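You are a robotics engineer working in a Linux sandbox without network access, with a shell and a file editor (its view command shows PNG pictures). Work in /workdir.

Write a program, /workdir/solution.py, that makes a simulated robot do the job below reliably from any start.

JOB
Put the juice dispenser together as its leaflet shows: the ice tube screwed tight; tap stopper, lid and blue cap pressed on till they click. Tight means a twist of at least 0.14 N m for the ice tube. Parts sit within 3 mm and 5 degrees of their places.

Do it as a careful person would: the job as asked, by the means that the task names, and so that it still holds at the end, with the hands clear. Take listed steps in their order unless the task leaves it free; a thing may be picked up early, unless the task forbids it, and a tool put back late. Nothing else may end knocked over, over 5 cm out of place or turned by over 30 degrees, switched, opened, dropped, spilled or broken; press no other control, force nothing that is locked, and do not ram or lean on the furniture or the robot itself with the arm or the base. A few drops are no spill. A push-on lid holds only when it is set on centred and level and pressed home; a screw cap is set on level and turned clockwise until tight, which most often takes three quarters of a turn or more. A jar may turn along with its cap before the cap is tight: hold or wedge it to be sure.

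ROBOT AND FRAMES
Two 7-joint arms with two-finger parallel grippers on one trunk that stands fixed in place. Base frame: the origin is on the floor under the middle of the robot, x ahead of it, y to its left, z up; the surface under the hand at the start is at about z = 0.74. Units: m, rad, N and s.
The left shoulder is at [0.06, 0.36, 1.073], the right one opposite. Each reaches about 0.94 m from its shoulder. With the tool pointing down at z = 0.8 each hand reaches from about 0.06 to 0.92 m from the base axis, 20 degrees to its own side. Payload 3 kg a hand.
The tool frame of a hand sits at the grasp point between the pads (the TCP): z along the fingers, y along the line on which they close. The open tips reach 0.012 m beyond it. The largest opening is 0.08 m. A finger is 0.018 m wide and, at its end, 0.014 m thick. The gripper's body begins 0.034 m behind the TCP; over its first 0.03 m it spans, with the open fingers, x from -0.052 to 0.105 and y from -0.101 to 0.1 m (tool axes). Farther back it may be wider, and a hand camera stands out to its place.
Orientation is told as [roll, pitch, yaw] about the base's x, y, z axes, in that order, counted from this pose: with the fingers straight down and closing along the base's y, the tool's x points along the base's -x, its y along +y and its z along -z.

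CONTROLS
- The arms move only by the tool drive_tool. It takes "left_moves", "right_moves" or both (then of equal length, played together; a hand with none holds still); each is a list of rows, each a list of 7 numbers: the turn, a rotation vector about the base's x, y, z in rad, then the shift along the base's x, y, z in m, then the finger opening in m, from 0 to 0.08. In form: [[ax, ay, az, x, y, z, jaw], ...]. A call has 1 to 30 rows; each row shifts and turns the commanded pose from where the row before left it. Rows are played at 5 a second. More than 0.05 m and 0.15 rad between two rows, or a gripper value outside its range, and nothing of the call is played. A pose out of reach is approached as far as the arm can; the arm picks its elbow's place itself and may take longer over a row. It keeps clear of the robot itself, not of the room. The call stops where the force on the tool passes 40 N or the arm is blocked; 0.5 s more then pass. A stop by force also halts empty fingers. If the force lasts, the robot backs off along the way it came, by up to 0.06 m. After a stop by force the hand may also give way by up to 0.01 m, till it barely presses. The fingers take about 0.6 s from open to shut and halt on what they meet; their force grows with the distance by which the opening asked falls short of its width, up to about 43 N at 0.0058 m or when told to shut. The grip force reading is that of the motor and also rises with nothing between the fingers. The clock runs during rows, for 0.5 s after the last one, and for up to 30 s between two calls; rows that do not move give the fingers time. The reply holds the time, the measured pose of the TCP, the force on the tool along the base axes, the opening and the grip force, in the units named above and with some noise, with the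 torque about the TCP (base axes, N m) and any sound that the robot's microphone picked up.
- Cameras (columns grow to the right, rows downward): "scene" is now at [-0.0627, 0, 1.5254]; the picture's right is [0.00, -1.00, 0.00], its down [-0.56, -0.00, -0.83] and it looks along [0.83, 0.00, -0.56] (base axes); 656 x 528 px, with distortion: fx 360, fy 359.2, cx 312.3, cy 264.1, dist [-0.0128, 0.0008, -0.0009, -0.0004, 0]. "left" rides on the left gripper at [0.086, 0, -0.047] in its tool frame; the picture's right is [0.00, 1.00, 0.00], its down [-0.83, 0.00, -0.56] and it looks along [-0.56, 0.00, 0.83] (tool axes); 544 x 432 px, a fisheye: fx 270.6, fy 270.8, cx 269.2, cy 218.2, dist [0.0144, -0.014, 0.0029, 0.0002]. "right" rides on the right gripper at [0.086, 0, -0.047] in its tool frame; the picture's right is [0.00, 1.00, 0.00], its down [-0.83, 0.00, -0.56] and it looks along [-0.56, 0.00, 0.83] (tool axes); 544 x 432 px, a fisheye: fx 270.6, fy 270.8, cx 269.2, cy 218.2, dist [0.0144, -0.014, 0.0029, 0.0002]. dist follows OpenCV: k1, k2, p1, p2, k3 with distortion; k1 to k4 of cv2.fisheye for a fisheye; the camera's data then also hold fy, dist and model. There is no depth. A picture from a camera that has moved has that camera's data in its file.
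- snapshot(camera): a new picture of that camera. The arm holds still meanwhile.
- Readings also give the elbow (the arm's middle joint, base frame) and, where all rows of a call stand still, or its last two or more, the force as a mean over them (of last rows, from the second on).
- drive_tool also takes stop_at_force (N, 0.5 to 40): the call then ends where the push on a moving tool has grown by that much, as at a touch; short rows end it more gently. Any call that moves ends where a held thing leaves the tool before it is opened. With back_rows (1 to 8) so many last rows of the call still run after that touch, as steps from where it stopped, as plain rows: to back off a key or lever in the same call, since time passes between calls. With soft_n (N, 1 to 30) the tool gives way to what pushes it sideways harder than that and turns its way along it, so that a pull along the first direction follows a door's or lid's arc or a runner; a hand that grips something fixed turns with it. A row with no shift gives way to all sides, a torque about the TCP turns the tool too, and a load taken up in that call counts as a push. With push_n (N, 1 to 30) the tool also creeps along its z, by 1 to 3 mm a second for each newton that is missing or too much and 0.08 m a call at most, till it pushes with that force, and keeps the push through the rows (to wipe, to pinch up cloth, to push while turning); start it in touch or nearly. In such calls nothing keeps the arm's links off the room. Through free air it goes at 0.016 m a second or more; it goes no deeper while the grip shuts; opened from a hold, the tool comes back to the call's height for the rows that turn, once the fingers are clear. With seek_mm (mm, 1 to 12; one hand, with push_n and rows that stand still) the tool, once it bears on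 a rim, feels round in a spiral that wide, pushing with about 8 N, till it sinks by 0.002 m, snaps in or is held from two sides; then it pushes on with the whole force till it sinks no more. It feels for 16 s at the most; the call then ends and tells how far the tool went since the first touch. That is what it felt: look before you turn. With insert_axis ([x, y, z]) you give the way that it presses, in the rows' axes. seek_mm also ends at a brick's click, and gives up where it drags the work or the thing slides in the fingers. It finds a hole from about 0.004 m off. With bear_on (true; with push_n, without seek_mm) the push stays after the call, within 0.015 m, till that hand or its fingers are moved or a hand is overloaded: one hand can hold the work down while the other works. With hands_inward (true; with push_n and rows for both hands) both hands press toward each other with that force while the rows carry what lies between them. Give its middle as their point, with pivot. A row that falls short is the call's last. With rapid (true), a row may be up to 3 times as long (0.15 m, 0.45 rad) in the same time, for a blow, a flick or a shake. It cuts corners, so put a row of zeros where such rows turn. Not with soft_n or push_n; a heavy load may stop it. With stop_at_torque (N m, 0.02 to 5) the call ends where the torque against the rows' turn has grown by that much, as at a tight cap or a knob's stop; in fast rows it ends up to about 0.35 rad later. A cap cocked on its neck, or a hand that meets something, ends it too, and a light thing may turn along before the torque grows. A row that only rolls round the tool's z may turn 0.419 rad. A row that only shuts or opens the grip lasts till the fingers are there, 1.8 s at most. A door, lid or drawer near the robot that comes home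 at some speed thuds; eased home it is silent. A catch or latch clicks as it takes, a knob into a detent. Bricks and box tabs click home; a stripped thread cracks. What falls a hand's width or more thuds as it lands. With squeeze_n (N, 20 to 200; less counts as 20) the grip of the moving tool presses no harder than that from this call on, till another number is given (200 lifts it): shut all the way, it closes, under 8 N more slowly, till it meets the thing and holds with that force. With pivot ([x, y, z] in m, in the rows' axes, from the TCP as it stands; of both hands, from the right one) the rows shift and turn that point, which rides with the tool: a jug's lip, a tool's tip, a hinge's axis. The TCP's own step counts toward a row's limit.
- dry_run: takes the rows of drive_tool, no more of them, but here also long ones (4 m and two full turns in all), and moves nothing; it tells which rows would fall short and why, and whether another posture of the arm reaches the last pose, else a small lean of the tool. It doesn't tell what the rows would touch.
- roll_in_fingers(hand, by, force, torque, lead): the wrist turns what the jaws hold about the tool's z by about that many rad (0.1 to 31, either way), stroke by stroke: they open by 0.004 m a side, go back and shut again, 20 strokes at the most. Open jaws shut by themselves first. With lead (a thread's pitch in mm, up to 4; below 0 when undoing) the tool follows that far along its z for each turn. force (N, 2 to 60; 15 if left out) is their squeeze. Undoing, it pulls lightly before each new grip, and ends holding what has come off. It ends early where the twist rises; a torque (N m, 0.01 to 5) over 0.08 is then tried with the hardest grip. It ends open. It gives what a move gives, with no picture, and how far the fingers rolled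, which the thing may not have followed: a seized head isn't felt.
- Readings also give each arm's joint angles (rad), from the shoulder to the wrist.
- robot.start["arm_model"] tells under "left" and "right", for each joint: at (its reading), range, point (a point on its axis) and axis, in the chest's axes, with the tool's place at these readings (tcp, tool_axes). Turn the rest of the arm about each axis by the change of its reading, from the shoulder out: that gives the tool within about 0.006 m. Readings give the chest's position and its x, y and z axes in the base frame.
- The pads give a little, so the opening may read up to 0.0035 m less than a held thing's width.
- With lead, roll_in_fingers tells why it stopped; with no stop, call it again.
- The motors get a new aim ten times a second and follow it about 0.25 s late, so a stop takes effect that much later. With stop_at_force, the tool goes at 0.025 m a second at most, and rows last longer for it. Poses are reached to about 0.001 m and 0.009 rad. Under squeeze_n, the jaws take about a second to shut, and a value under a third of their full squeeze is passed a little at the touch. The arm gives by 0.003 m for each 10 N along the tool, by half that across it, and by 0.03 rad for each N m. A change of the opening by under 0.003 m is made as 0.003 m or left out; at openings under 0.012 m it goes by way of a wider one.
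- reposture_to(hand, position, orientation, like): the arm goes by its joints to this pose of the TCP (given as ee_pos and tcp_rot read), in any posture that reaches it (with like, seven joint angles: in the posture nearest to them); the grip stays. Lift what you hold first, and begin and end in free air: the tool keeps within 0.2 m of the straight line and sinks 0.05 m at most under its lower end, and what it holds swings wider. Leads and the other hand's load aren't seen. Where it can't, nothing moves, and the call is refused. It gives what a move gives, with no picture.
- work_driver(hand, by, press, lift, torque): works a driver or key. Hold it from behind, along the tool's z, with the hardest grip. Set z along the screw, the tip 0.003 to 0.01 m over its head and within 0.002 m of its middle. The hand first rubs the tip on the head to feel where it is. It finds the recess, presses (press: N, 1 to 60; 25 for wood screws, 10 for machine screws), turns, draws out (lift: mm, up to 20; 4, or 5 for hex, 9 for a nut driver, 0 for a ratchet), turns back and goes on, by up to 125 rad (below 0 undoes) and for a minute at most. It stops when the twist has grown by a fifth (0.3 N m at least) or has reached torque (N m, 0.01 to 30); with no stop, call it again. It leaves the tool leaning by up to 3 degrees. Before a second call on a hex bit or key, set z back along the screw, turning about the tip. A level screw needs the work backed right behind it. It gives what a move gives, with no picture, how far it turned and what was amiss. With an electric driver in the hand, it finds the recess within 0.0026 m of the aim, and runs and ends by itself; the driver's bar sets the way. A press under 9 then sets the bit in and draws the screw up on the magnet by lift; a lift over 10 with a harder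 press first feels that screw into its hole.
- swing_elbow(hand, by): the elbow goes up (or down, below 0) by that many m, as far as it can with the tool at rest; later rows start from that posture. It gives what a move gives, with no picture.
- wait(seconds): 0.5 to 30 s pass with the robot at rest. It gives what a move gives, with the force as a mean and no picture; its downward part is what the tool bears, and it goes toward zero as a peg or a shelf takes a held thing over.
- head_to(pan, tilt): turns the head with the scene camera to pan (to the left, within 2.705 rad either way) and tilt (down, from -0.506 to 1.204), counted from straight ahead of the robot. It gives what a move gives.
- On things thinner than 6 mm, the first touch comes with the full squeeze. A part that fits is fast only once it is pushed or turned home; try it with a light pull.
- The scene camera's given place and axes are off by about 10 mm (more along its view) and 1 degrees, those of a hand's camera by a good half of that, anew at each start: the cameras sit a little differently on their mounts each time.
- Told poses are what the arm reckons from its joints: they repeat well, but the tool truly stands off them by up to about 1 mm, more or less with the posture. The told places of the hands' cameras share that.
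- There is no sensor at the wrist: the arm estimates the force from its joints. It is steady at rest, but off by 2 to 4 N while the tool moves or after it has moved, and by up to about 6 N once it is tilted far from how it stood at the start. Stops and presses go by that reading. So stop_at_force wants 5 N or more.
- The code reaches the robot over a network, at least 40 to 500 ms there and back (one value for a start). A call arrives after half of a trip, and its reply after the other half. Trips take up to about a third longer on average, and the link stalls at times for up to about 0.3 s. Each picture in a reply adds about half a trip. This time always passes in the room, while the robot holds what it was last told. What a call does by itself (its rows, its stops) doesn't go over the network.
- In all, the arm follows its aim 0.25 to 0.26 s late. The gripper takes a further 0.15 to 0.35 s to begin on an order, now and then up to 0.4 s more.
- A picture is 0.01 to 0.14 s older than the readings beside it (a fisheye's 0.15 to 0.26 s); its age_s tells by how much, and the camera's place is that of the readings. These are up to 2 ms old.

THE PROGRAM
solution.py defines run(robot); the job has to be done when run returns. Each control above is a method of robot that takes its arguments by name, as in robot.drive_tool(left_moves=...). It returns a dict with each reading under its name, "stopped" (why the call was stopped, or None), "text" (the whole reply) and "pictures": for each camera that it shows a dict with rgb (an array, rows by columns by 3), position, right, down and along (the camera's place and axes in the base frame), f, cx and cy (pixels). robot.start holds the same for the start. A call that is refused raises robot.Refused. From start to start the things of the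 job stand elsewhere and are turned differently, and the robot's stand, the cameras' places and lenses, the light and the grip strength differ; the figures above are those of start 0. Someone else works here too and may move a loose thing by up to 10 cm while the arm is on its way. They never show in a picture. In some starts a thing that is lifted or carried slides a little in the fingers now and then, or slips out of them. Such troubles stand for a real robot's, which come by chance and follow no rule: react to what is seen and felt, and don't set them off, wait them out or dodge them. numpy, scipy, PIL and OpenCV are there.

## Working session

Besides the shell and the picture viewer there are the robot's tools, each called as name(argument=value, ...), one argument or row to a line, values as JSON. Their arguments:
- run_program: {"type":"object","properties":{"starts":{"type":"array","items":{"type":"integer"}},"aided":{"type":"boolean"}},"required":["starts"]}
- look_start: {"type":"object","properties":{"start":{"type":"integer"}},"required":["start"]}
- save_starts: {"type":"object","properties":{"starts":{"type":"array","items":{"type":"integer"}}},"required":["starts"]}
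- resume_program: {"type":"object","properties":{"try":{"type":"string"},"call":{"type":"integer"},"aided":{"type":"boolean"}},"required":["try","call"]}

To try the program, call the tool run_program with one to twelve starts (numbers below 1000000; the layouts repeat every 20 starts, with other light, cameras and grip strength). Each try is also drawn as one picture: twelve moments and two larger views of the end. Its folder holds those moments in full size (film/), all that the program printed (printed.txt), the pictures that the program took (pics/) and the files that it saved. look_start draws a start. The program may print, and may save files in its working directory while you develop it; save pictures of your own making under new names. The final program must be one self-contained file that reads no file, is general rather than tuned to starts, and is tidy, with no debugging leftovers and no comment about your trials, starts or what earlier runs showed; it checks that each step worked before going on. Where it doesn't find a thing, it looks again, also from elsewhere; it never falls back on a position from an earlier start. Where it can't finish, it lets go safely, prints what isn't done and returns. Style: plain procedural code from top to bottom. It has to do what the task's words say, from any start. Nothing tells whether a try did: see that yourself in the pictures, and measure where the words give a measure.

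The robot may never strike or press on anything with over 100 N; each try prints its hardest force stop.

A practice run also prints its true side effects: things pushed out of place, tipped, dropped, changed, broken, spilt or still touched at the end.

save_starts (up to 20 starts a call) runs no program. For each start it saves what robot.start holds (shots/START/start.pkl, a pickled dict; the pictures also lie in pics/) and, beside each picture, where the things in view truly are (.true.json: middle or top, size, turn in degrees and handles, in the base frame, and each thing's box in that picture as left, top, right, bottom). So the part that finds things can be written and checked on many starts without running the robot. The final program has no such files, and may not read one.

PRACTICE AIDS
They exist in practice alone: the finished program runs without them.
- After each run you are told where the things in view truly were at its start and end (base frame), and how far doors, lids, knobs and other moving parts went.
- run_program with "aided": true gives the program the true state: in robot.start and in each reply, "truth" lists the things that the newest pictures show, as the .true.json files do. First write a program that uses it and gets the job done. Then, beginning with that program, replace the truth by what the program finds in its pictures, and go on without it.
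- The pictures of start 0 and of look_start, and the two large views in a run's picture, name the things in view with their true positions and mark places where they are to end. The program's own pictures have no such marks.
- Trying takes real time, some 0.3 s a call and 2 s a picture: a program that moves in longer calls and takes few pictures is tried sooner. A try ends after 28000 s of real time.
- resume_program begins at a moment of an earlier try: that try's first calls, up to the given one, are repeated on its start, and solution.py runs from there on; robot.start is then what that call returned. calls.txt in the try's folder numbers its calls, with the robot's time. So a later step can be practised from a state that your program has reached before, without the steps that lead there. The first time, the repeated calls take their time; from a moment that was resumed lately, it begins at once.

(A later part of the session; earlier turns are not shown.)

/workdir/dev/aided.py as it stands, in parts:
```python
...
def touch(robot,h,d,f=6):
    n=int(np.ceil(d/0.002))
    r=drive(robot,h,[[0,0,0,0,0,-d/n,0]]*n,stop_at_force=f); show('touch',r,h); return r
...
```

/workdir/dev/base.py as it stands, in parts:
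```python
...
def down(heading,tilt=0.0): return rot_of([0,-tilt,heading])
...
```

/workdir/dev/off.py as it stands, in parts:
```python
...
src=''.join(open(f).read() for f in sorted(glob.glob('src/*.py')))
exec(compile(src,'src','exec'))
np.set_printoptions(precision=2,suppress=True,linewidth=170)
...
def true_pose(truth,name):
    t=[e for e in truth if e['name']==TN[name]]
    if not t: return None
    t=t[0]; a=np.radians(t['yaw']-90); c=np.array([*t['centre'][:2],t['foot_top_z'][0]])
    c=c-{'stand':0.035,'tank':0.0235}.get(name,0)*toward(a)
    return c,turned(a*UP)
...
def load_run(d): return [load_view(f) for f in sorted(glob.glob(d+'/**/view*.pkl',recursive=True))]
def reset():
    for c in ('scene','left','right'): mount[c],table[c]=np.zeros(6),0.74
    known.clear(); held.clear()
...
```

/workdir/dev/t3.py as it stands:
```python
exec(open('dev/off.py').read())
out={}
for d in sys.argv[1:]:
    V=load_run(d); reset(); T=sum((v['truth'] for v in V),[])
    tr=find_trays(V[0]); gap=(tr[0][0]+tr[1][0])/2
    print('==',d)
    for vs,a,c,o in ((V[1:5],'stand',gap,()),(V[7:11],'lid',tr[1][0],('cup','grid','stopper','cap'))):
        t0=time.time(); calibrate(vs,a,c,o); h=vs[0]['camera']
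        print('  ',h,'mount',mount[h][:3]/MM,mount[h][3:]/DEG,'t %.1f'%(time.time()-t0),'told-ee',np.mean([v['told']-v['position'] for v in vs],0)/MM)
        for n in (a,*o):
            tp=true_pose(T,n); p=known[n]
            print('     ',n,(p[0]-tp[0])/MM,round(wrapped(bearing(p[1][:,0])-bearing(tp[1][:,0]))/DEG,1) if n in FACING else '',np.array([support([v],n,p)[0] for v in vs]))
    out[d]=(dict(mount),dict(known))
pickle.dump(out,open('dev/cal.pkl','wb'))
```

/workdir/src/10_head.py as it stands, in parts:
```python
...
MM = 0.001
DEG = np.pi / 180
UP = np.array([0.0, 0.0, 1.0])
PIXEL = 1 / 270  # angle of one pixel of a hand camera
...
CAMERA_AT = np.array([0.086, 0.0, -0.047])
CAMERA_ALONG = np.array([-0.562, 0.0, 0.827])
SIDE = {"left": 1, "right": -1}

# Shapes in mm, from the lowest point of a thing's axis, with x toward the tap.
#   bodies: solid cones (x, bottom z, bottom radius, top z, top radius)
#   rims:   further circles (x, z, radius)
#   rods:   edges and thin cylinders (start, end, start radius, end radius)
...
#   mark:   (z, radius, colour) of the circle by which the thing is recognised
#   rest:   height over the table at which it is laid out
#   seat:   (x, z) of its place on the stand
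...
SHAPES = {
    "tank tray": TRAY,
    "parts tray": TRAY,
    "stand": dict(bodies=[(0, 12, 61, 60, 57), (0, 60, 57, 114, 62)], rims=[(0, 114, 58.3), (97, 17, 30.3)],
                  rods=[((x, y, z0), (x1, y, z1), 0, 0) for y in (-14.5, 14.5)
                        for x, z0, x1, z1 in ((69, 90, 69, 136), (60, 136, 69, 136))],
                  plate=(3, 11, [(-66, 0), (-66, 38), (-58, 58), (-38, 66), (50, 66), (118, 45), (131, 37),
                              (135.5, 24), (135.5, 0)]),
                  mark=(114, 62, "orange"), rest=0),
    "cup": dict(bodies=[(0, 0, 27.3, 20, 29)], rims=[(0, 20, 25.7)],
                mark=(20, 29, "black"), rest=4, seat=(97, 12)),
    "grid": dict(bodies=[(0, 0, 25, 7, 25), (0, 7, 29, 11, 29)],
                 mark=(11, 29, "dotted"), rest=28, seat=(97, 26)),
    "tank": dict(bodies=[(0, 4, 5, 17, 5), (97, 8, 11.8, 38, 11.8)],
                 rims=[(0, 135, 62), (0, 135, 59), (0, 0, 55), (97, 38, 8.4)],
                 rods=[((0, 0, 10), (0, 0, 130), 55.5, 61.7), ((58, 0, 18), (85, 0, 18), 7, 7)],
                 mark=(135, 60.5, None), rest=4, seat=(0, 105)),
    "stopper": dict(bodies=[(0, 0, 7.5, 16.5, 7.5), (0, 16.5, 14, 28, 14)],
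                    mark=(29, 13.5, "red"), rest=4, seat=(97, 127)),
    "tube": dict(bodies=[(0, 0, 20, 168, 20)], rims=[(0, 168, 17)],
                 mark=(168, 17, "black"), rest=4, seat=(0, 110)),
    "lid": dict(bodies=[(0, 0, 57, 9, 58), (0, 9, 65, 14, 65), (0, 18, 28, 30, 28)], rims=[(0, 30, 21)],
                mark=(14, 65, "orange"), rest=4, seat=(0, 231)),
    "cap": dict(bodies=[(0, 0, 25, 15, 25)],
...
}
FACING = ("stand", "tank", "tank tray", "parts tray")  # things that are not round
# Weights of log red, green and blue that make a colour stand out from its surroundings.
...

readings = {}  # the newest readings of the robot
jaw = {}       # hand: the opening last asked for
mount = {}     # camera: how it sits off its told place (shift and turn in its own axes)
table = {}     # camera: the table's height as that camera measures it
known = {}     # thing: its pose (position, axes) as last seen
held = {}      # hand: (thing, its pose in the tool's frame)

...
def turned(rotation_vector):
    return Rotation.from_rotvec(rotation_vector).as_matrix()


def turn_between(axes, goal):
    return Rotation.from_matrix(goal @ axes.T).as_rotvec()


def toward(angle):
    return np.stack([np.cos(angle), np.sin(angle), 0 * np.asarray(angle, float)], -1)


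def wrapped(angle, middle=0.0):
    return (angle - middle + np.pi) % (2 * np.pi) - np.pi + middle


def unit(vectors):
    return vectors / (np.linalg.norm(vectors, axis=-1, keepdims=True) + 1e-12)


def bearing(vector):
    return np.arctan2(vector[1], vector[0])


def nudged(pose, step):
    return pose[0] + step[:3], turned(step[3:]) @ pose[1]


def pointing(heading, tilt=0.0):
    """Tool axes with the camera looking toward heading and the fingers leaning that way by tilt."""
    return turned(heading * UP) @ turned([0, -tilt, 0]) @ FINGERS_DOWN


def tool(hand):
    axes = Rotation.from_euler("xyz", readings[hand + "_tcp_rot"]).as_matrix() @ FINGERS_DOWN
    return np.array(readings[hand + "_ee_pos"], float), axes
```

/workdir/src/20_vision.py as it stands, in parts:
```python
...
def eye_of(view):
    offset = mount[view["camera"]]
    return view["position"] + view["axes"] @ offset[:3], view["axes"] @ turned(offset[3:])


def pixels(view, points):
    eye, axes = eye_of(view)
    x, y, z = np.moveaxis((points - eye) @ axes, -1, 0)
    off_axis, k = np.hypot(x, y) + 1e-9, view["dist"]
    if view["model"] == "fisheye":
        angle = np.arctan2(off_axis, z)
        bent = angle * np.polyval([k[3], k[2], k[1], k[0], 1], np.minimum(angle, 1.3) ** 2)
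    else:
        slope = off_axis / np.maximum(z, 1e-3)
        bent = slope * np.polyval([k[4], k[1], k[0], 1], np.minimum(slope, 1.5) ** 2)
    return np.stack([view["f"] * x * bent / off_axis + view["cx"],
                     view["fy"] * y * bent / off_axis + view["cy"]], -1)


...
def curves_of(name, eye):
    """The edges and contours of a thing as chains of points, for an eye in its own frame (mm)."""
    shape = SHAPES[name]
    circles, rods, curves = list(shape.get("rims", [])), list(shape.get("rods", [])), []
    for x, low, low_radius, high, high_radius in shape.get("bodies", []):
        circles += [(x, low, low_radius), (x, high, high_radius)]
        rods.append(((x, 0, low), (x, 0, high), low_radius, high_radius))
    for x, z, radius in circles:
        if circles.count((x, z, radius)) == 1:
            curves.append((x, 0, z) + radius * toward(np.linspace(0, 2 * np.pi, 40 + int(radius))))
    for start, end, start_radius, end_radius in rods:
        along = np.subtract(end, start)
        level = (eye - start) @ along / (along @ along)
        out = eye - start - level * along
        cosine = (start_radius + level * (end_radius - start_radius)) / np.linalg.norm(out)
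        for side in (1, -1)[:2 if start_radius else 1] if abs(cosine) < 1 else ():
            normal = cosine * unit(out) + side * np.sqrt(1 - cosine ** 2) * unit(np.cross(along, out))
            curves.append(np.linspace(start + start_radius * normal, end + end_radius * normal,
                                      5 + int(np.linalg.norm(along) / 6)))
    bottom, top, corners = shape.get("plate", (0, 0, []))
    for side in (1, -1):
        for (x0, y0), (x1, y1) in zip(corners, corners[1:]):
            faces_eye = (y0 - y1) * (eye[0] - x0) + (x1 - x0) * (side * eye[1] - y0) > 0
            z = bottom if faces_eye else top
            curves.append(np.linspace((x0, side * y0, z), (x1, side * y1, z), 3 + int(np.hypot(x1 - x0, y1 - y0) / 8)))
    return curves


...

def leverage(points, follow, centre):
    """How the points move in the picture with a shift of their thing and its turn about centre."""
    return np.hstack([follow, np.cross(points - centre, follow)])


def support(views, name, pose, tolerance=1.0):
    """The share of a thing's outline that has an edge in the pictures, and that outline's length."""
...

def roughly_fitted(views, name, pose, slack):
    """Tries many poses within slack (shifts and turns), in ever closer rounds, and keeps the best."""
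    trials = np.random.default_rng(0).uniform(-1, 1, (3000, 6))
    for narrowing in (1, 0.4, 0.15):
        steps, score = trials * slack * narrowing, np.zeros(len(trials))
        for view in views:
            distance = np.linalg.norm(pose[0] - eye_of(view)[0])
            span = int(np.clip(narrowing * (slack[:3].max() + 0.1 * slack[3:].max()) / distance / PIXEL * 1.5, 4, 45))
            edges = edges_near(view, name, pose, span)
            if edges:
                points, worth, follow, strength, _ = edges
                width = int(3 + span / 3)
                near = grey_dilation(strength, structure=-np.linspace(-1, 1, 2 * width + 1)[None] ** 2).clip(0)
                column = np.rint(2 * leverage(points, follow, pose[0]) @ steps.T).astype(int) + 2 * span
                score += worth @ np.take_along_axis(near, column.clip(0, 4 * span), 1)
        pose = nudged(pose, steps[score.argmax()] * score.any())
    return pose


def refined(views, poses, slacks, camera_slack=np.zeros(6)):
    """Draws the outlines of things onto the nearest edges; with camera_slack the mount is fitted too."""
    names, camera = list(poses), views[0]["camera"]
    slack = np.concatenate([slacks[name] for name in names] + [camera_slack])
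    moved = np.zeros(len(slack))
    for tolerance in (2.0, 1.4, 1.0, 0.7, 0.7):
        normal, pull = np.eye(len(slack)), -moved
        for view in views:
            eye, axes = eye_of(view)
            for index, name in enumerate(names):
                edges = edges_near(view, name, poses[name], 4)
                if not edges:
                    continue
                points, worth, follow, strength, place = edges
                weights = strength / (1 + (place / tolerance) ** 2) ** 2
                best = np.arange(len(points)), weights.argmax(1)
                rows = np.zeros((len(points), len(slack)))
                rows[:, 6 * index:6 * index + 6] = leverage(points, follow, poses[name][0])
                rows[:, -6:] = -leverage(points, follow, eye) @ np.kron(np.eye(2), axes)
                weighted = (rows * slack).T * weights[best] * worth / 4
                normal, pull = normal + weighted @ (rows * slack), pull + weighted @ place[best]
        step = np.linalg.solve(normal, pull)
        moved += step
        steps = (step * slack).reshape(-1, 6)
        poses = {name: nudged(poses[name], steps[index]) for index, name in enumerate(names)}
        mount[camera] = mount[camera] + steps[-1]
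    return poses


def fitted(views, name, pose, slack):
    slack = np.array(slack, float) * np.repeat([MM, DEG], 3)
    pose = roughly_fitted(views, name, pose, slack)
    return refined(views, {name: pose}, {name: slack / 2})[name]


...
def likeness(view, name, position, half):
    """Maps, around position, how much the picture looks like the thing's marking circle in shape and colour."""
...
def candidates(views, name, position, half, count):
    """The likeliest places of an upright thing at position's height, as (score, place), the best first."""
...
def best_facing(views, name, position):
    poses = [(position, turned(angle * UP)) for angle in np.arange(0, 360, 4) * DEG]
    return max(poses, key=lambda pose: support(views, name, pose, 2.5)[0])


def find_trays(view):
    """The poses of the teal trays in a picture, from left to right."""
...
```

```bash
cd /workdir; python3 - <<'E'
s=open('src/10_head.py').read()
a=s.index('# Shapes in mm'); b=s.index('FACING =')
s=s[:a]+'''# Shapes in mm, from the lowest point of a thing's axis, with x toward the tap.
#   bodies: solid cones (x, bottom z, bottom radius, top z, top radius)
#   rims:   further circles (x, z, radius)
#   rods:   edges and thin cylinders (start, end, start radius, end radius)
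#   plate:  (bottom z, top z, corners of one half of a flat base)
#   bulk:   further room that it takes (x, top z, radius)
#   mark:   (z, radius, colour) of the circle by which it is recognised
#   rest:   height over the table at which it is laid out
TRAY = dict(plate=(0, 14, [(-145, 0), (-145, 110), (-130, 125), (130, 125), (145, 110), (145, 0)]), rest=0)
SHAPES = {
    "tank tray": TRAY,
    "parts tray": TRAY,
    "grid's peg": dict(bodies=[(0, -24, 13, 0, 13)]),
    "stopper's peg": dict(bodies=[(0, 0, 11, 10, 11)]),
    "stand": dict(bodies=[(0, 12.5, 60.6, 57, 58), (0, 57, 58, 115, 62.1)], rims=[(0, 115, 58.3), (97, 17.5, 30.6)],
                  rods=[(start, (69, y, 137), 0, 0) for y in (-14.3, 14.3) for start in ((69, y, 92), (61, y, 137))],
                  plate=(3.8, 10.2, [(-66, 0), (-66, 38), (-57.3, 57.8), (-38, 66), (50.7, 66), (119, 45.3),
                                     (130.3, 37), (136, 24), (136, 0)]),
                  bulk=[(56, 137, 17), (90, 18, 50)], mark=(115, 62, "orange"), rest=0),
    "cup": dict(bodies=[(0, 0.3, 27.4, 20, 29)], rims=[(0, 20, 25.5)], mark=(20, 29, "black"), rest=4),
    "grid": dict(bodies=[(0, 0, 24.5, 7, 24.5), (0, 7, 29, 11, 29)], mark=(11, 29, "dotted"), rest=28),
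    "tank": dict(bodies=[(0, 4, 4.8, 16.6, 4.8), (97, 11.8, 11.7, 37.7, 11.7)],
                 rims=[(0, 135, 62), (0, 135, 59), (0, 2, 55.4), (97, 37.7, 8.3)],
                 rods=[((0, 0, 10), (0, 0, 130), 55.4, 61.7), ((58, 0, 20.7), (85, 0, 20.7), 6.2, 6.2)],
                 bulk=[(0, 135, 62)], mark=(135, 60.5, None), rest=4),
    "stopper": dict(bodies=[(0, 0, 7, 16.3, 7.1), (0, 16.3, 13.9, 27.7, 13.9)], mark=(28, 13.8, "red"), rest=4),
    "tube": dict(bodies=[(0, 0, 20, 168, 20)], rims=[(0, 168, 16.8)], mark=(168, 17, "black"), rest=4),
    "lid": dict(bodies=[(0, 0.5, 57, 9, 58), (0, 9, 65.2, 13.5, 65.2), (0, 18, 28, 30, 28)], rims=[(0, 30, 21)],
                mark=(13.5, 65, "orange"), rest=4),
    "cap": dict(bodies=[(0, 0.2, 24.9, 15.4, 24.8)], mark=(15.5, 25, "blue"), rest=4),
}
'''+s[b:]
s=s.replace('''readings = {}''','''# The parts in the leaflet's order, in mm and degrees.
#   width, opening: of the grip; tips: height of the fingertips on the part; tilts: of the fingers, the best first
#   on, seat: the thing that takes the part, and (x, z) of its place there
#   lead_in: from how far over its place the part can touch; play: how far over it the part rests before it is home
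#   peek: from where (back, sideways, up) the hand sees both the part and its place
PARTS = {
    "cup": dict(hand="right", width=57, opening=76, squeeze=20, tips=7, tilts=[33],
                on="stand", seat=(97, 12), lead_in=6, play=0, peek=(55, 0, 65)),
    "grid": dict(hand="right", width=57, opening=76, squeeze=20, tips=3.5, tilts=[33],
                 on="stand", seat=(97, 26), lead_in=7, play=3, peek=(55, 0, 65)),
    "tank": dict(hand="left", width=3.5, opening=32, squeeze=200, tips=110, tilts=[0],
                 on="stand", seat=(0, 105), lead_in=32, play=0, peek=(0, 60, 70)),
    "stopper": dict(hand="right", width=27, opening=50, squeeze=200, tips=15, tilts=[25],
                    on="tank", seat=(97, 22), lead_in=16, play=1, peek=(35, 0, 40)),
    "tube": dict(hand="left", width=39.5, opening=66, squeeze=200, tips=144, tilts=[0],
                 on="tank", seat=(0, 5), lead_in=12, play=4, peek=(0, 0, 150)),
    "lid": dict(hand="right", width=55, opening=76, squeeze=200, tips=19.5, tilts=[0, 10, 20, 27, 32],
                on="tube", seat=(0, 121), lead_in=47, play=1, peek=(0, 125, 70)),
    "cap": dict(hand="right", width=49, opening=66, squeeze=200, tips=4, tilts=[0, 10, 20, 27, 32],
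                on="tube", seat=(0, 157), lead_in=11, play=2, peek=(0, 60, 40)),
}
PRESSED = ("stopper", "lid", "cap")

readings = {}''')
s=s.replace('''def nudged(pose, step):
    return pose[0] + step[:3], turned(step[3:]) @ pose[1]
''','''def combined(frame, pose):
    return frame[0] + frame[1] @ pose[0], frame[1] @ pose[1]


def relative(frame, pose):
    return (pose[0] - frame[0]) @ frame[1], frame[1].T @ pose[1]


def nudged(pose, step, frame):
    """The pose after a step (shift and turn) that is given in a frame."""
    return combined(frame, combined((step[:3], turned(step[3:])), relative(frame, pose)))
''')
s=s.replace('''held = {} ''','''heard = []     # the sounds of the present step
held = {} ''')
open('src/10_head.py','w').write(s)

s=open('src/20_vision.py').read()
s=s.replace('''def leverage(points, follow, centre):
    """How the points move in the picture with a shift of their thing and its turn about centre."""
    return np.hstack([follow, np.cross(points - centre, follow)])''','''def leverage(points, follow, frame):
    """How the points move in the picture when their thing shifts and turns in a frame."""
    return np.hstack([follow @ frame[1], np.cross(points - frame[0], follow) @ frame[1]])''')
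s=s.replace("def roughly_fitted(views, name, pose, slack):","def roughly_fitted(views, name, pose, slack, frame):")
s=s.replace("leverage(points, follow, pose[0]) @ steps.T","leverage(points, follow, frame) @ steps.T")
s=s.replace("pose = nudged(pose, steps[score.argmax()] * score.any())","pose = nudged(pose, steps[score.argmax()] * score.any(), frame)")
s=s.replace("def refined(views, poses, slacks, camera_slack=np.zeros(6)):","def refined(views, poses, slacks, frames, camera_slack=np.zeros(6)):")
s=s.replace('''            eye, axes = eye_of(view)
            for index''','''            for index''')
s=s.replace("leverage(points, follow, poses[name][0])","leverage(points, follow, frames[name])")
s=s.replace("-leverage(points, follow, eye) @ np.kron(np.eye(2), axes)","-leverage(points, follow, eye_of(view))")
s=s.replace("nudged(poses[name], steps[index])","nudged(poses[name], steps[index], frames[name])")
s=s.replace('''def fitted(views, name, pose, slack):
    slack = np.array(slack, float) * np.repeat([MM, DEG], 3)
    pose = roughly_fitted(views, name, pose, slack)
    return refined(views, {name: pose}, {name: slack / 2})[name]''','''def fitted(views, name, pose, slack, frame=None):
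    """The pose that fits the pictures best within slack (mm and degrees, in frame or the thing's own)."""
    slack, frame = np.array(slack, float) * np.repeat([MM, DEG], 3), frame or pose
    pose = roughly_fitted(views, name, pose, slack, frame)
    return refined(views, {name: pose}, {name: slack / 2}, {name: frame})[name]''')
s=s.replace('''            distance = np.linalg.norm(pose[0] - eye_of(view)[0])
            span = int(np.clip(narrowing * (slack[:3].max() + 0.1 * slack[3:].max()) / distance / PIXEL * 1.5, 4, 45))
''','''            distance = np.linalg.norm(frame[0] - eye_of(view)[0])
            span = int(np.clip(narrowing * (1.5 * slack[:3].max() / distance + 0.6 * slack[3:].max()) / PIXEL, 4, 50))
''')
s=s.replace('''        cosine = (start_radius + level * (end_radius - start_radius)) / np.linalg.norm(out)''','''        cosine = (start_radius + level * (end_radius - start_radius)) / (np.linalg.norm(out) + 1e-9)''')
open('src/20_vision.py','w').write(s)
E
cat > src/30_motion.py <<'E'

# ---------------------------------------------------------------- moving

def shoulder(hand):
    return np.array([0.06, 0.36 * SIDE[hand], 1.073])


def overreach(hand, position, axes):
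    """By how much the wrist would lie beyond its comfortable reach (negative within it)."""
    wrist = position - 0.207 * axes[:, 2] - shoulder(hand)
    return np.hypot(np.linalg.norm(wrist[:2]) - 0.088, wrist[2]) - 0.70


def within_reach(hand, position, axes):
    inward = unit((shoulder(hand) - position) * [1, 1, 0])
    while overreach(hand, position, axes) > 0 and (shoulder(hand) - position) @ inward > 0.3:
        position = position + 5 * MM * inward
    return position


def easy_heading(hand, position):
    """The heading at which the wrist is in the middle of its range."""
    return bearing(position - shoulder(hand)) - SIDE[hand] * 45 * DEG


def heading_of(hand, position, axes):
    return wrapped(bearing(axes[:, 1]) - np.pi / 2, easy_heading(hand, position))


def clearance(hand, position, axes, opening, apart_from=()):
    """The least gap between the known things and the hand, taken as balls, with what it holds."""
    half = opening / MM / 2
    balls = [(0, side * (half + out), z, radius) for side in (1, -1)
             for out, z, radius in ((6, 4, 9), (9, -12, 11), (20, -28, 12))]
    balls += [(x, y, -62, 28) for x in (-24, 20) for y in (-72, -36, 0, 36, 72)]
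    balls += [(83, -15, -51, 10), (83, 15, -51, 10), (80, 0, -70, 25), (0, 0, -120, 55), (0, 0, -200, 65)]
    centres, radii = position + np.array(balls)[:, :3] * MM @ axes.T, np.array(balls)[:, 3]
    if hand in held:
        name, grip = held[hand]
        pose, apart_from = combined((position, axes), grip), (*apart_from, name)
        for x, _, radius in room_of(name):
            rim = (x, 0, 3) + radius * toward(np.arange(12) * np.pi / 6)
            centres, radii = np.vstack([centres, pose[0] + rim * MM @ pose[1].T]), np.append(radii, [3] * 12)
    gaps = [100.0]
    for name, pose in known.items():
        if name not in apart_from:
            x, y, z = ((centres - pose[0]) @ pose[1] / MM).T
            if SHAPES[name] is TRAY:
                to_rim = abs(np.maximum(abs(x) - 142, abs(y) - 122)) - 3
                gaps += list(np.hypot(to_rim.clip(0), (z - 14).clip(0)) - radii)
            for middle, top, radius in room_of(name):
                gaps += list(np.hypot((np.hypot(x - middle, y) - radius).clip(0), (z - top).clip(0)) - radii)
    return min(gaps) * MM


def room_of(name):
    """Upright cylinders (x, top z, radius) that hold a thing."""
    bodies = SHAPES[name].get("bodies", [])
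    return [(x, top, max(low, high)) for x, _, low, top, high in bodies] + SHAPES[name].get("bulk", [])


def noted(reply):
    """Takes in a reply, and gives the reason of a stop, if any."""
    readings.update(reply)
    heard.extend(line for line in reply["text"].split("\n") if line.startswith("heard"))
    for hand, (name, grip) in held.items():
        known[name] = combined(tool(hand), grip)
    return reply["stopped"]


def drive(robot, hand, steps, **options):
    """Plays steps (turn and shift) with the opening kept; gives the reason of a stop, if any."""
    for first in range(0, len(steps), 30):
        rows = [[*map(float, step), float(jaw[hand])] for step in steps[first:first + 30]]
        stopped = noted(robot.drive_tool(**{hand + "_moves": rows}, **options))
        if stopped:
            return stopped
    return None


def set_jaw(robot, hand, opening, **options):
    jaw[hand] = opening
    drive(robot, hand, [np.zeros(6)], **options)


def path_between(hand, start, end, pace):
    """Poses along a straight line, turning the way round that the wrist can."""
    swing = heading_of(hand, *end) - heading_of(hand, *start)
    lean = turn_between(start[1], turned(-swing * UP) @ end[1])
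    count = int(max(np.linalg.norm(end[0] - start[0]) / pace, (abs(swing) + np.linalg.norm(lean)) / 0.13)) + 1
    return [(start[0] + share * (end[0] - start[0]), turned(share * swing * UP) @ turned(share * lean) @ start[1])
            for share in np.linspace(0, 1, count + 1)]


def steps_along(path):
    return [[*turn_between(a[1], b[1]), *(b[0] - a[0])] for a, b in zip(path, path[1:])]


def move(robot, hand, position, axes=None):
    """Goes in a straight line through free air."""
    end = position, tool(hand)[1] if axes is None else axes
    stopped = drive(robot, hand, steps_along(path_between(hand, tool(hand), end, 0.03 if hand in held else 0.045)))
    if stopped:
        raise RuntimeError(f"the {hand} hand was stopped: {stopped}")


def feel(robot, hand, position, axes, pace, force):
    """Goes slowly in a straight line and tells whether it was stopped by a touch."""
    return bool(drive(robot, hand, steps_along(path_between(hand, tool(hand), (position, axes), pace)),
                      stop_at_force=force))


def rise(robot, hand, by):
    position, axes = tool(hand)
    move(robot, hand, position + by * UP, axes)


def travel(robot, hand, position, axes, lowest=0.0):
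    """Rises till the way across is clear, goes across and comes down."""
    start, goal = tool(hand), (position, axes)
    for height in np.arange(max(lowest, min(start[0][2], position[2])), 1.25, 0.015):
        ends = [(within_reach(hand, np.array([*place[:2], height]), turn), turn) if place[2] < height - MM
                else (place, turn) for place, turn in (start, goal)]
        if all(clearance(hand, *pose, jaw[hand]) > 12 * MM for pose in path_between(hand, *ends, 0.02)):
            break
    for waypoint in (*ends, goal):
        if np.linalg.norm(waypoint[0] - tool(hand)[0]) > 2 * MM or waypoint[1] is axes is not start[1] and \
                np.linalg.norm(turn_between(tool(hand)[1], axes)) > DEG:
            move(robot, hand, *waypoint)


def park(robot, hand):
    tray = known.get("tank tray" if hand == "left" else "parts tray")
    sideways = tray[0][1] + 0.08 * SIDE[hand] if tray else 0.42 * SIDE[hand]
    travel(robot, hand, np.array([0.36, sideways, 1.1]), pointing(0), 0 if tray else 1.06)


def view_from(robot, hand, target, heading, tilt, distance, lowest):
    axes = pointing(heading * DEG, tilt * DEG)
    position = target - axes @ (CAMERA_AT + distance * CAMERA_ALONG)
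    position[2] = max(position[2], lowest)
    position = within_reach(hand, position, axes)
    while clearance(hand, position, axes, jaw[hand]) < 20 * MM:
        position = within_reach(hand, position + 10 * MM * UP, axes)
    travel(robot, hand, position, axes, lowest)
    return look(robot, hand)

E
cat > src/40_find.py <<'E'

# ---------------------------------------------------------------- finding things

def rest_height(camera, name):
    return table[camera] + SHAPES[name]["rest"] * MM


def is_there(views, name, pose):
    """Whether the pictures show the thing in that pose, in outline and colour."""
    share, length = support(views, name, pose)
    contrast = 1
    if name in ("grid", "stopper", "lid", "cap"):
        contrast = max(likeness(view, name, pose[0], 1)[1].max() for view in views)
    trace("is_there", name, pose, share=share, length=length, contrast=contrast)
    return share > 0.5 and contrast > 0.25


def found(views, name, around, half, lifts=(0,)):
    """Searches pictures for an upright thing within half (mm) of a place; gives the best score and pose."""
    spots = [spot for lift in lifts for spot in candidates(views, name, around + lift * MM * UP, half, 2)]
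    results = []
    for score, position in sorted(spots, key=lambda spot: -spot[0])[:2]:
        if not results or score > 0.7 * results[0][0]:
            pose = best_facing(views, name, position) if name in FACING else (position, np.eye(3))
            pose = fitted(views, name, pose, (5, 5, 1 + max(lifts) / 2, 0, 0, 6 * (name in FACING)))
            results.append((score, support(views, name, pose)[0], pose))
    score, share, pose = max(results, key=lambda result: result[0] * result[1])
    trace("found", name, pose, score=score, share=share)
    return score * share, pose


def calibrate(views, anchor, around, others):
    """Works out how a hand's camera sits on its mount, from pictures of the same things taken from all sides."""
    hand = views[0]["camera"]
    mount[hand] = np.zeros(6)
    around = np.array([*around[:2], rest_height(hand, anchor)])
    places = [found([view], anchor, around, 130, (-16, -8, 0, 8, 16))[1][0] for view in views]

    def misfit(guess):
        errors = [(place + view["axes"] @ guess[3:] - guess[:3]) / (2 * MM) for view, place in zip(views, places)]
        return np.concatenate([*errors, guess[3:] / (20 * MM), [(guess[2] - around[2]) / MM]])

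    rough = least_squares(misfit, [*np.median(places, 0), 0, 0, 0], loss="soft_l1", x_scale=MM)
    mount[hand][:3] = rough.x[3:]
    poses = {}
    for name in (anchor, *others):
        score, pose = found(views, name, np.array([*rough.x[:2], rest_height(hand, name)]), 10 if name == anchor else 260)
        if score > 0.3:
            known[name] = poses[name] = pose
    slacks = {name: np.array([5 * MM, 5 * MM, 0.2 * MM, 0, 0, 5 * DEG * (name in FACING)]) for name in poses}
    for _ in range(2):
        poses = refined(views, poses, slacks, poses, np.repeat([10 * MM, DEG], 3))
        known.update(poses)
    trace("mount " + hand, None, None, shift=mount[hand][:3] / MM, turn=mount[hand][3:] / DEG, rough=rough.fun[:-4].std() * 2)
    return anchor in poses and all(is_there([view], anchor, poses[anchor]) for view in views)


def survey(robot):
    """Finds the trays, calibrates both hand cameras and finds all parts."""
    for hand in SIDE:
        park(robot, hand)
    trays = find_trays(look(robot, "scene"))
    known["tank tray"], known["parts tray"] = trays
    gap = (trays[0][0] + trays[1][0]) / 2
    views = [view_from(robot, "left", gap + 0.09 * UP, *how, 0.96)
             for how in ((0, 20, 0.22), (45, 0, 0.25), (-45, -20, 0.25), (-100, 0, 0.22))]
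    calibrate(views, "stand", gap, ())
    views = [view_from(robot, "left", trays[0][0] + 0.11 * UP, *how, 0.98) for how in ((-30, 0, 0.25), (20, -15, 0.25))]
    for name in ("tank", "tube"):
        known[name] = found(views, name, np.array([*trays[0][0][:2], rest_height("left", name)]), 220)[1]
    known["tank tray"] = fitted(views, "tank tray", known["tank tray"], (35, 35, 0, 0, 0, 5))
    trace("tray", "tank tray", known["tank tray"])
    park(robot, "left")
    views = [view_from(robot, "right", trays[1][0] + 0.02 * UP, *how)
             for how in ((-45, 0, 0.25, 0.9), (0, 25, 0.22, 0.85), (45, -20, 0.25, 0.9), (100, 0, 0.2, 0.9))]
    calibrate(views, "lid", trays[1][0], ("cup", "grid", "stopper", "cap"))
    known["parts tray"] = fitted(views, "parts tray", known["parts tray"], (35, 35, 0, 0, 0, 5))
    trace("tray", "parts tray", known["parts tray"])
    known["grid's peg"], known["stopper's peg"] = known["grid"], known["stopper"]


def seen_again(view, name):
    """Measures a thing anew where it was, or searches the picture for it; tells whether it is there."""
    pose = fitted([view], name, known[name], (7, 7, 1, 0, 0, 4 * (name in FACING)))
    if not is_there([view], name, pose):
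        pose = found([view], name, known[name][0], 130)[1]
        if not is_there([view], name, pose):
            return False
    known[name] = pose
    return True


def measure_grip(view):
    """Measures how the part lies in the fingers."""
    hand = view["camera"]
    name = held[hand][0]
    pose = fitted([view], name, known[name], (5, 2, 6, 2, 5, 2), view["tool"])
    share, length = support([view], name, pose)
    old = held[hand][1]
    known[name], held[hand] = pose, (name, relative(view["tool"], pose))
    trace("grip", name, pose, share=share, length=length, shift=(held[hand][1][0] - old[0]) / MM, turn=turn_between(old[1], held[hand][1][1]) / DEG)

E
cat > src/50_job.py <<'E'

# ---------------------------------------------------------------- the steps of the job

def turn_stand(robot):
    """Turns the stand by its fork till the tap's side faces the robot, where both hands can work at it."""
    hand, wanted = "left", -160 * DEG
    for _ in range(4):
        position, axes = known["stand"]
        facing, middle = bearing(axes[:, 0]), position + 35 * MM * axes[:, 0]
        gap = (known["tank tray"][0] + known["parts tray"][0]) / 2
        goal = np.array([min(middle[0], max(0.62, gap[0] - 0.055)), gap[1], middle[2]])
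        turn = wrapped(wanted - facing)
        if abs(turn + 5 * DEG) < 20 * DEG and np.linalg.norm(goal - middle) < 0.05:
            return
        fork = position + axes @ (67 * MM, 0, 130 * MM)
        easy = easy_heading(hand, middle)
        heading = min(facing + np.pi * np.arange(-3, 4), key=lambda angle: abs(angle + turn / 2 - easy))
        jaw[hand] = 0.05
        travel(robot, hand, fork + 0.09 * UP, pointing(heading))
        if not seen_again(look(robot, hand), "stand"):
            raise RuntimeError("the stand is not in sight")
        measured = combined(known["stand"], relative((position, axes), (fork, pointing(heading))))
        if np.linalg.norm(measured[0] - fork) > 6 * MM:
            continue
        move(robot, hand, measured[0] + 0.03 * UP, measured[1])
        if feel(robot, hand, *measured, 5 * MM, 8):
            raise RuntimeError("the fingers touched the stand too early")
        set_jaw(robot, hand, 0, squeeze_n=200)
        start = tool(hand)
        lifted = [(start[0] + share * 12 * MM * UP, start[1]) for share in (0, 0.33, 0.67, 1, 1)]
        shifted = [(lifted[-1][0] + share * (goal - middle), start[1]) for share in np.linspace(0, 1, 9)]
        pivot = goal, np.eye(3)
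        swung = [nudged(shifted[-1], np.array([0, 0, 0, 0, 0, angle]), pivot)
                 for angle in np.linspace(0, turn, 2 + int(abs(turn) / 0.09))]
        lowered = [(swung[-1][0] - share * 12 * MM * UP, swung[-1][1]) for share in (0.33, 0.67, 1)]
        stopped = drive(robot, hand, steps_along(lifted + shifted + swung + lowered))
        trace("turned " + str(stopped), None, None)
        known["stand"] = combined(tool(hand), relative(start, known["stand"]))
        known["stand"] = np.array([*known["stand"][0][:2], position[2]]), turned(bearing(known["stand"][1][:, 0]) * UP)
        set_jaw(robot, hand, 0.05)
        rise(robot, hand, 0.06)
        view = view_from(robot, hand, known["stand"][0] + 0.08 * UP, 0, 0, 0.25, 0.95)
        if not seen_again(view, "stand"):
            raise RuntimeError("the stand is not in sight")
    raise RuntimeError("the stand could not be turned")


def seat_of(name):
    """The pose that a part has in its place."""
    x, z = PARTS[name]["seat"]
    position, axes = known[PARTS[name]["on"]]
    return position + axes @ (x * MM, 0, z * MM), axes


def working_heading(name):
    """The heading of the hand as it sets a part in."""
    if name in ("cup", "grid", "stopper"):
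        return bearing(-seat_of(name)[1][:, 0])
    hand = PARTS[name]["hand"]
    return bearing(seat_of(name)[0] - shoulder(hand)) * (hand == "right")


def grasp_at(name, pose, heading, tilt):
    """The tool's pose that grips a part; the tank is taken by its wall, the others across their middle."""
    height = (PARTS[name]["tips"] + 12 * np.cos(tilt) + 9 * np.sin(tilt)) * MM
    if name == "tank":
        return combined(pose, (np.array([0, -59.7 * MM, height]), pointing(np.pi) @ turned([3 * DEG, 0, 0])))
    return pose[0] + height * pose[1][:, 2], pointing(heading, tilt)


def best_grasp(name):
    """The heading and tilt that keep the hand clearest of other things and within reach here and at the seat."""
    part = PARTS[name]
    hand, over_seat = part["hand"], (seat_of(name)[0] + (part["lead_in"] + 12) * MM * UP, np.eye(3))
    outward = bearing(known[name][0] - shoulder(hand))

    def cost(choice):
        position, axes = grasp_at(name, known[name], *choice)
        beyond = max(overreach(hand, position, axes), overreach(hand, position + 0.07 * UP, axes),
                     overreach(hand, *grasp_at(name, over_seat, working_heading(name), choice[1])), 0)
        room = clearance(hand, position, axes, part["opening"] * MM, (name, name + "'s peg"))
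        return (3 * beyond - min(room, 8 * MM)) / MM + abs(choice[0] - outward / 2) + 3 * choice[1]

    headings = outward + np.arange(-100, 101, 10) * DEG
    return min(((heading, tilt * DEG) for heading in headings for tilt in part["tilts"]), key=cost)


def pick(robot, name):
    part = PARTS[name]
    hand = part["hand"]
    jaw[hand] = part["opening"] * MM
    for _ in range(4):
        how = best_grasp(name)
        position, axes = grasp_at(name, known[name], *how)
        trace("grasp", None, None, how=np.array(how) / DEG, room=clearance(hand, position, axes, jaw[hand], (name, name + "'s peg")) / MM, reach=overreach(hand, position, axes) / MM)
        travel(robot, hand, position + 0.07 * UP, axes)
        if not seen_again(look(robot, hand), name):
            raise RuntimeError(f"the {name} is not in sight")
        goal = grasp_at(name, known[name], *how)
        if np.linalg.norm(goal[0] - position) < 8 * MM:
            break
    move(robot, hand, goal[0] + 0.035 * UP, goal[1])
    if feel(robot, hand, *goal, 5 * MM, 8):
        raise RuntimeError(f"the hand touched something on its way to the {name}")
    grip = relative(tool(hand), known[name])
    set_jaw(robot, hand, 0, squeeze_n=part["squeeze"])
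    trace("shut", None, None, opening=readings[hand + "_opening"] / MM, off=(tool(hand)[0] - goal[0]) / MM)
    if abs(readings[hand + "_opening"] / MM - part["width"]) > 2.5:
        raise RuntimeError(f"the fingers did not close on the {name}")
    held[hand] = name, grip
    rise(robot, hand, 0.035)


def tool_over_seat(name, height):
    """The tool's pose that holds the part upright, at height over its place."""
    hand = PARTS[name]["hand"]
    offset, grip_axes = held[hand][1]
    position, axes = seat_of(name)
    if name == "tank":
        tool_axes = axes @ grip_axes.T
    else:
        upward = grip_axes[:, 2]
        sideways = unit(np.array([0, 1, 0]) - upward[1] * upward)
        tool_axes = turned(working_heading(name) * UP) @ np.array([np.cross(sideways, upward), sideways, upward])
    return position + height * UP - tool_axes @ offset, tool_axes


def set_in(robot, name):
    """Carries the held part over its place, measures both and lowers it till it rests."""
    part = PARTS[name]
    hand, (back, sideways, up) = part["hand"], np.array(part["peek"]) * MM
    position, axes = tool_over_seat(name, up)
    heading = heading_of(hand, position, axes)
    position = position - back * toward(heading) + SIDE[hand] * sideways * toward(heading + np.pi / 2)
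    travel(robot, hand, within_reach(hand, position, axes), axes)
    view = look(robot, hand)
    measure_grip(view)
    if not seen_again(view, part["on"]):
        raise RuntimeError(f"the {part['on']} is not in sight")
    hover = (part["lead_in"] + 10) * MM
    position, axes = tool_over_seat(name, hover)
    if back:
        move(robot, hand, position - 0.6 * back * toward(heading), axes)
    else:
        move(robot, hand, within_reach(hand, np.array([*position[:2], tool(hand)[0][2]]), axes), axes)
    move(robot, hand, position, axes)
    view = look(robot, hand)
    measure_grip(view)
    again = fitted([view], part["on"], known[part["on"]], (4, 4, 1, 0, 0, 2 * (part["on"] in FACING)))
    is_there([view], part["on"], again)
    move(robot, hand, *tool_over_seat(name, hover - 7 * MM))
    touched = feel(robot, hand, *tool_over_seat(name, -3 * MM), 2 * MM, 6)
    proud = (known[name][0] - seat_of(name)[0]) / MM
    trace("lowered", None, None, touched=touched, proud=proud, force=np.array(readings[hand + "_wrist_force"]), heard=str(heard))
    if proud[2] > part["play"] + 3:
        raise RuntimeError(f"the {name} did not go into its place")


def press_home(robot, name):
    hand = PARTS[name]["hand"]
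    for force in (27, 30):
        if not any("snap" in sound for sound in heard):
            drive(robot, hand, [np.zeros(6)] * 20, push_n=force, insert_axis=[0, 0, -1])
            trace("pressed", None, None, proud=(known[name][0] - seat_of(name)[0]) / MM, force=np.array(readings[hand + "_wrist_force"]), heard=str(heard))
    if not any("snap" in sound for sound in heard):
        raise RuntimeError(f"the {name} did not click")


def screw_tight(robot):
    del held["left"]
    for _ in range(3):
        reply = robot.roll_in_fingers(hand="left", by=20, force=20, torque=0.35, lead=2)
        stopped = noted(reply) or ""
        trace("rolled", None, None, rolled=str(reply["fingers rolled"]), stopped=stopped, heard=str(heard))
        if "torque" in stopped:
            return
    raise RuntimeError("the tube did not get tight")


def let_go(robot, name):
    """Opens the fingers and draws the hand back to where it sees the part."""
    part = PARTS[name]
    hand = part["hand"]
    held.pop(hand, None)
    set_jaw(robot, hand, part["opening"] * MM)
    position, axes = tool(hand)
    back = part["peek"][0] * MM * toward(heading_of(hand, position, axes))
    if back.any():
        move(robot, hand, position - 0.6 * back + 0.02 * UP)
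    move(robot, hand, within_reach(hand, position - 0.6 * back + 0.08 * UP, axes))


def in_place(robot, name):
    """Looks whether a part sits in its place."""
    view = look(robot, PARTS[name]["hand"])
    seat = seat_of(name)
    pose = fitted([view], name, seat, (4, 4, 4, 2, 2, 5 * (name in FACING)))
    there = is_there([view], name, pose)
    trace("seat", None, None, off=(pose[0] - seat[0]) / MM, turn=turn_between(seat[1], pose[1]) / DEG)
    known[name] = fitted([view], name, seat, (4, 4, 0.5, 0, 0, 5 * (name in FACING)))
    return there


def hold_tank(robot):
    """Bears on the back of the tank's rim, so that the push on the tap cannot tip it."""
    hand = "left"
    position, axes = known["tank"]
    rim = position + axes @ (-60.5 * MM, 0, 135 * MM) + 15 * MM * UP
    tool_axes = pointing(bearing(axes[:, 1]), 25 * DEG)
    jaw[hand] = 0.0
    travel(robot, hand, rim + 0.025 * UP, tool_axes)
    touched = feel(robot, hand, rim - 6 * MM * UP, tool_axes, 2 * MM, 6)
    trace("hold", None, None, touched=touched, off=(tool(hand)[0] - rim) / MM)
    drive(robot, hand, [np.zeros(6)] * 8, push_n=15, insert_axis=[0, 0, -1], bear_on=True)
    trace("hold", None, None, off=(tool(hand)[0] - rim) / MM, force=np.array(readings[hand + "_wrist_force"]))


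def run(robot):
    readings.update(robot.start)
    for camera in ("scene", *SIDE):
        mount[camera], table[camera] = np.zeros(6), 0.74
    jaw.update(left=0.08, right=0.08)
    survey(robot)
    park(robot, "right")
    turn_stand(robot)
    last = "left"
    for name, part in PARTS.items():
        print("=====", name)
        if name == "stopper":
            hold_tank(robot)
        elif last != part["hand"]:
            park(robot, last)
        last = part["hand"]
        pick(robot, name)
        heard.clear()
        set_in(robot, name)
        if name in PRESSED:
            press_home(robot, name)
        if name == "tube":
            screw_tight(robot)
        let_go(robot, name)
        in_place(robot, name)
        if name == "stopper":
            rise(robot, "left", 0.05)
    park(robot, last)
E
cat > dev/log.py <<'E'


# ---- development logging
import pickle as _pickle, copy as _copy, traceback as _tb
_views = []
_look = look
_truth = {}
_TN={'stand':'dispenser stand','cup':'drip cup','grid':'drip grid','tank':'dispenser tank','stopper':'tap stopper','tube':'ice tube','lid':'dispenser lid','cap':'ice tube cap','parts tray':'dispenser parts tray','tank tray':'dispenser tank tray'}
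_log = open('trace.txt', 'w')
def print(*a):
    _log.write(' '.join(map(str, a)) + '\n'); _log.flush()
def look(robot, camera):
    snap = robot.snapshot
    got = {}
    class P:
        def wait(self, **k): return robot.wait(**k)
        def snapshot(self, **k):
            got.update(snap(**k)); return got
    view = _look(P(), camera)
    t = got.get('truth') or []
    for e in t: _truth[e['name']] = e
    d = {k: v for k, v in view.items() if k not in ('image', 'grain', 'rgb')}
    d.update(png=cv2.imencode('.png', view['rgb'][:, :, ::-1])[1], truth=t, known=_copy.deepcopy(known), held=_copy.deepcopy(held), mount=_copy.deepcopy(mount), table=dict(table), clock=readings['clock'], told=got['pictures'][camera]['position'])
    _pickle.dump(d, open('view%03d.pkl' % len(_views), 'wb'))
    print('[view %d %s t=%.0f call %d]' % (len(_views), camera, readings['clock'], _calls[0]))
    _views.append(1)
    return view
def _fmt(v):
    if isinstance(v, np.ndarray): return '(' + ' '.join('%.1f' % x for x in v) + ')'
    if isinstance(v, (float, np.floating)): return '%.2f' % v
    return str(v)
def trace(tag, name, pose, **k):
    s = '  ' + tag + ' ' + (name or '')
    t = _truth.get(_TN.get(name))
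    if t and pose is not None:
        a = np.radians(t['yaw'] - 90); c = np.array([*t['centre'][:2], t['foot_top_z'][0]])
        mid = pose[0] + pose[1] @ np.array([{'stand': 0.035, 'tank': 0.0235}.get(name, 0), 0, t['size'][2] / 2])
        s += ' ERR' + _fmt((mid - t['centre']) / MM)
        if name in FACING: s += ' yaw %.1f' % (wrapped(bearing(pose[1][:, 0]) - a) / DEG)
        tilt = np.degrees(np.arccos(min(1, pose[1][2, 2])))
        if tilt > 0.05 or t['tilt']: s += ' tilt %.1f/%s' % (tilt, t['tilt'])
    elif pose is not None: s += ' at' + _fmt(pose[0] / MM)
    print(s + ' ' + ' '.join(a + '=' + _fmt(b) for a, b in k.items()))
_calls = [0]
_run = run
def run(robot):
    class W:
        start = robot.start
        Refused = robot.Refused
        def __getattr__(self, n):
            f = getattr(robot, n)
            def g(**k):
                r = f(**k); _calls[0] += 1
                odd = [l for l in r.get('text', '').split('\n') if l.startswith(('stopped', 'heard')) or 'short' in l]
                if odd and n != 'dry_run': print('    <call %d %s t=%s: %s>' % (_calls[0], n, r.get('clock'), ' | '.join(odd)[:230]))
                return r
            return g
    try:
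        _run(W())
    except Exception:
        print(_tb.format_exc()[-900:])
    import builtins
    builtins.print(''.join(l for l in open('trace.txt') if not l.startswith((' ', '[', '='))) [-600:])
E
cat > dev/mk.sh <<'E'
#!/bin/sh
cd /workdir; cat src/*.py dev/log.py > solution.py; python3 -m py_compile solution.py
E
chmod +x dev/mk.sh; dev/mk.sh; sed -i 's/^exec(compile(src/def trace(*a,**k): pass\nexec(compile(src/' dev/off.py; python3 dev/t3.py runs/014_start0 runs/014_start12
```

```text
== runs/014_start0
   left mount [ 4.78  0.48 -7.63] [-0.08 -0.89  1.32] t 6.2 told-ee [ 0.16  0.17 -0.18]
      stand [-0.71  3.16 -1.06] -1.9 [0.49 0.55 0.66 0.59]
   right mount [ 1.76  0.71 -1.96] [ 0.25 -0.   -0.17] t 6.1 told-ee [ 0.23 -1.18  0.27]
      lid [-0.27 -0.07  0.02]  [0.85 0.86 0.89 0.81]
      cup [-0.36  0.08 -0.31]  [0.84 0.87 0.77 0.75]
      grid [-0.65  0.32 -0.71]  [0.67 0.77 0.86 0.8 ]
      stopper [-0.6  -0.01 -0.63]  [0.76 0.69 0.8  0.75]
      cap [-0.36  0.4  -0.1 ]  [0.83 0.84 0.82 0.8 ]
== runs/014_start12
   left mount [-3.09  3.57 -9.77] [-0.17 -0.32 -0.01] t 7.9 told-ee [-0.21  0.21 -0.18]
      stand [ 0.47 -0.54  0.6 ] -0.4 [0.86 0.82 0.91 0.86]
   right mount [-1.37  8.06 12.98] [ 0.08  0.03 -0.07] t 6.3 told-ee [ 0.66 -1.3   0.15]
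      lid [-1.08  0.34  0.08]  [0.85 0.87 0.9  0.87]
      cup [-0.48 -0.68  0.3 ]  [0.85 0.89 0.8  0.77]
      grid [-0.05 -0.2   0.1 ]  [0.76 0.77 0.91 0.78]
      stopper [-0.58  0.13  0.05]  [0.73 0.71 0.82 0.79]
      cap [0.4  0.09 0.3 ]  [0.85 0.85 0.8  0.9 ]
```

```bash
cd /workdir; ls src; cat > dev/t6.py <<'E'
exec(open('dev/off.py').read())
V=load_run('runs/014_start0'); reset(); T=sum((v['truth'] for v in V),[]); tp=true_pose(T,'stand')
tr=find_trays(V[0]); gap=(tr[0][0]+tr[1][0])/2
for v in V[1:5]:
    spots=[(round(s[0],2),((s[1]-tp[0])/MM).round()) for lift in (-16,-8,0,8,16) for s in candidates([v],'stand',gap+lift*MM*UP,130,2)]
    print(sorted(spots,key=lambda s:-s[0])[:4])
    sc,p=found([v],'stand',gap,130,(-16,-8,0,8,16)); print('  ->',round(sc,2),(p[0]-tp[0])/MM,round(wrapped(bearing(p[1][:,0])-bearing(tp[1][:,0]))/DEG),support([v],'stand',p))
E
python3 dev/t6.py
```

```text
10_head.py
20_vision.py
30_motion.py
40_find.py
50_job.py
[(np.float64(1.4), array([  2.,   9., -16.])), (np.float64(1.4), array([  2.,  10., -16.])), (np.float64(1.4), array([-1., -1., -8.])), (np.float64(1.4), array([-1., -0., -8.]))]
  -> 0.77 [  3.88   5.39 -10.87] 52 (np.float64(0.5467168445309788), np.float64(1266.4737440454373))
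[(np.float64(1.38), array([ 4., -2., -8.])), (np.float64(1.38), array([ 4., -1., -8.])), (np.float64(1.32), array([ 22.,  -0., -16.])), (np.float64(1.2), array([-12.,   1.,   0.]))]
  -> 1.17 [-0.75 -2.01 -1.66] 1 (np.float64(0.8458074453577136), np.float64(1509.3014064992346))
[(np.float64(1.43), array([ -1.,  -3., -16.])), (np.float64(1.43), array([ -1.,  -2., -16.])), (np.float64(1.43), array([-4., -1., -8.])), (np.float64(1.43), array([-4., -0., -8.]))]
  -> 1.0 [ 0.12  0.88 -7.59] 0 (np.float64(0.6958114917653467), np.float64(1180.2019320175668))
[(np.float64(1.23), array([ -8., -16., -16.])), (np.float64(1.2), array([-5., -7., -8.])), (np.float64(1.19), array([2., 1., 0.])), (np.float64(1.11), array([ 10., -13.,  -8.]))]
  -> 0.61 [ -2.79  -4.87 -19.34] -110 (np.float64(0.5127372723606713), np.float64(1335.2968242667503))
```

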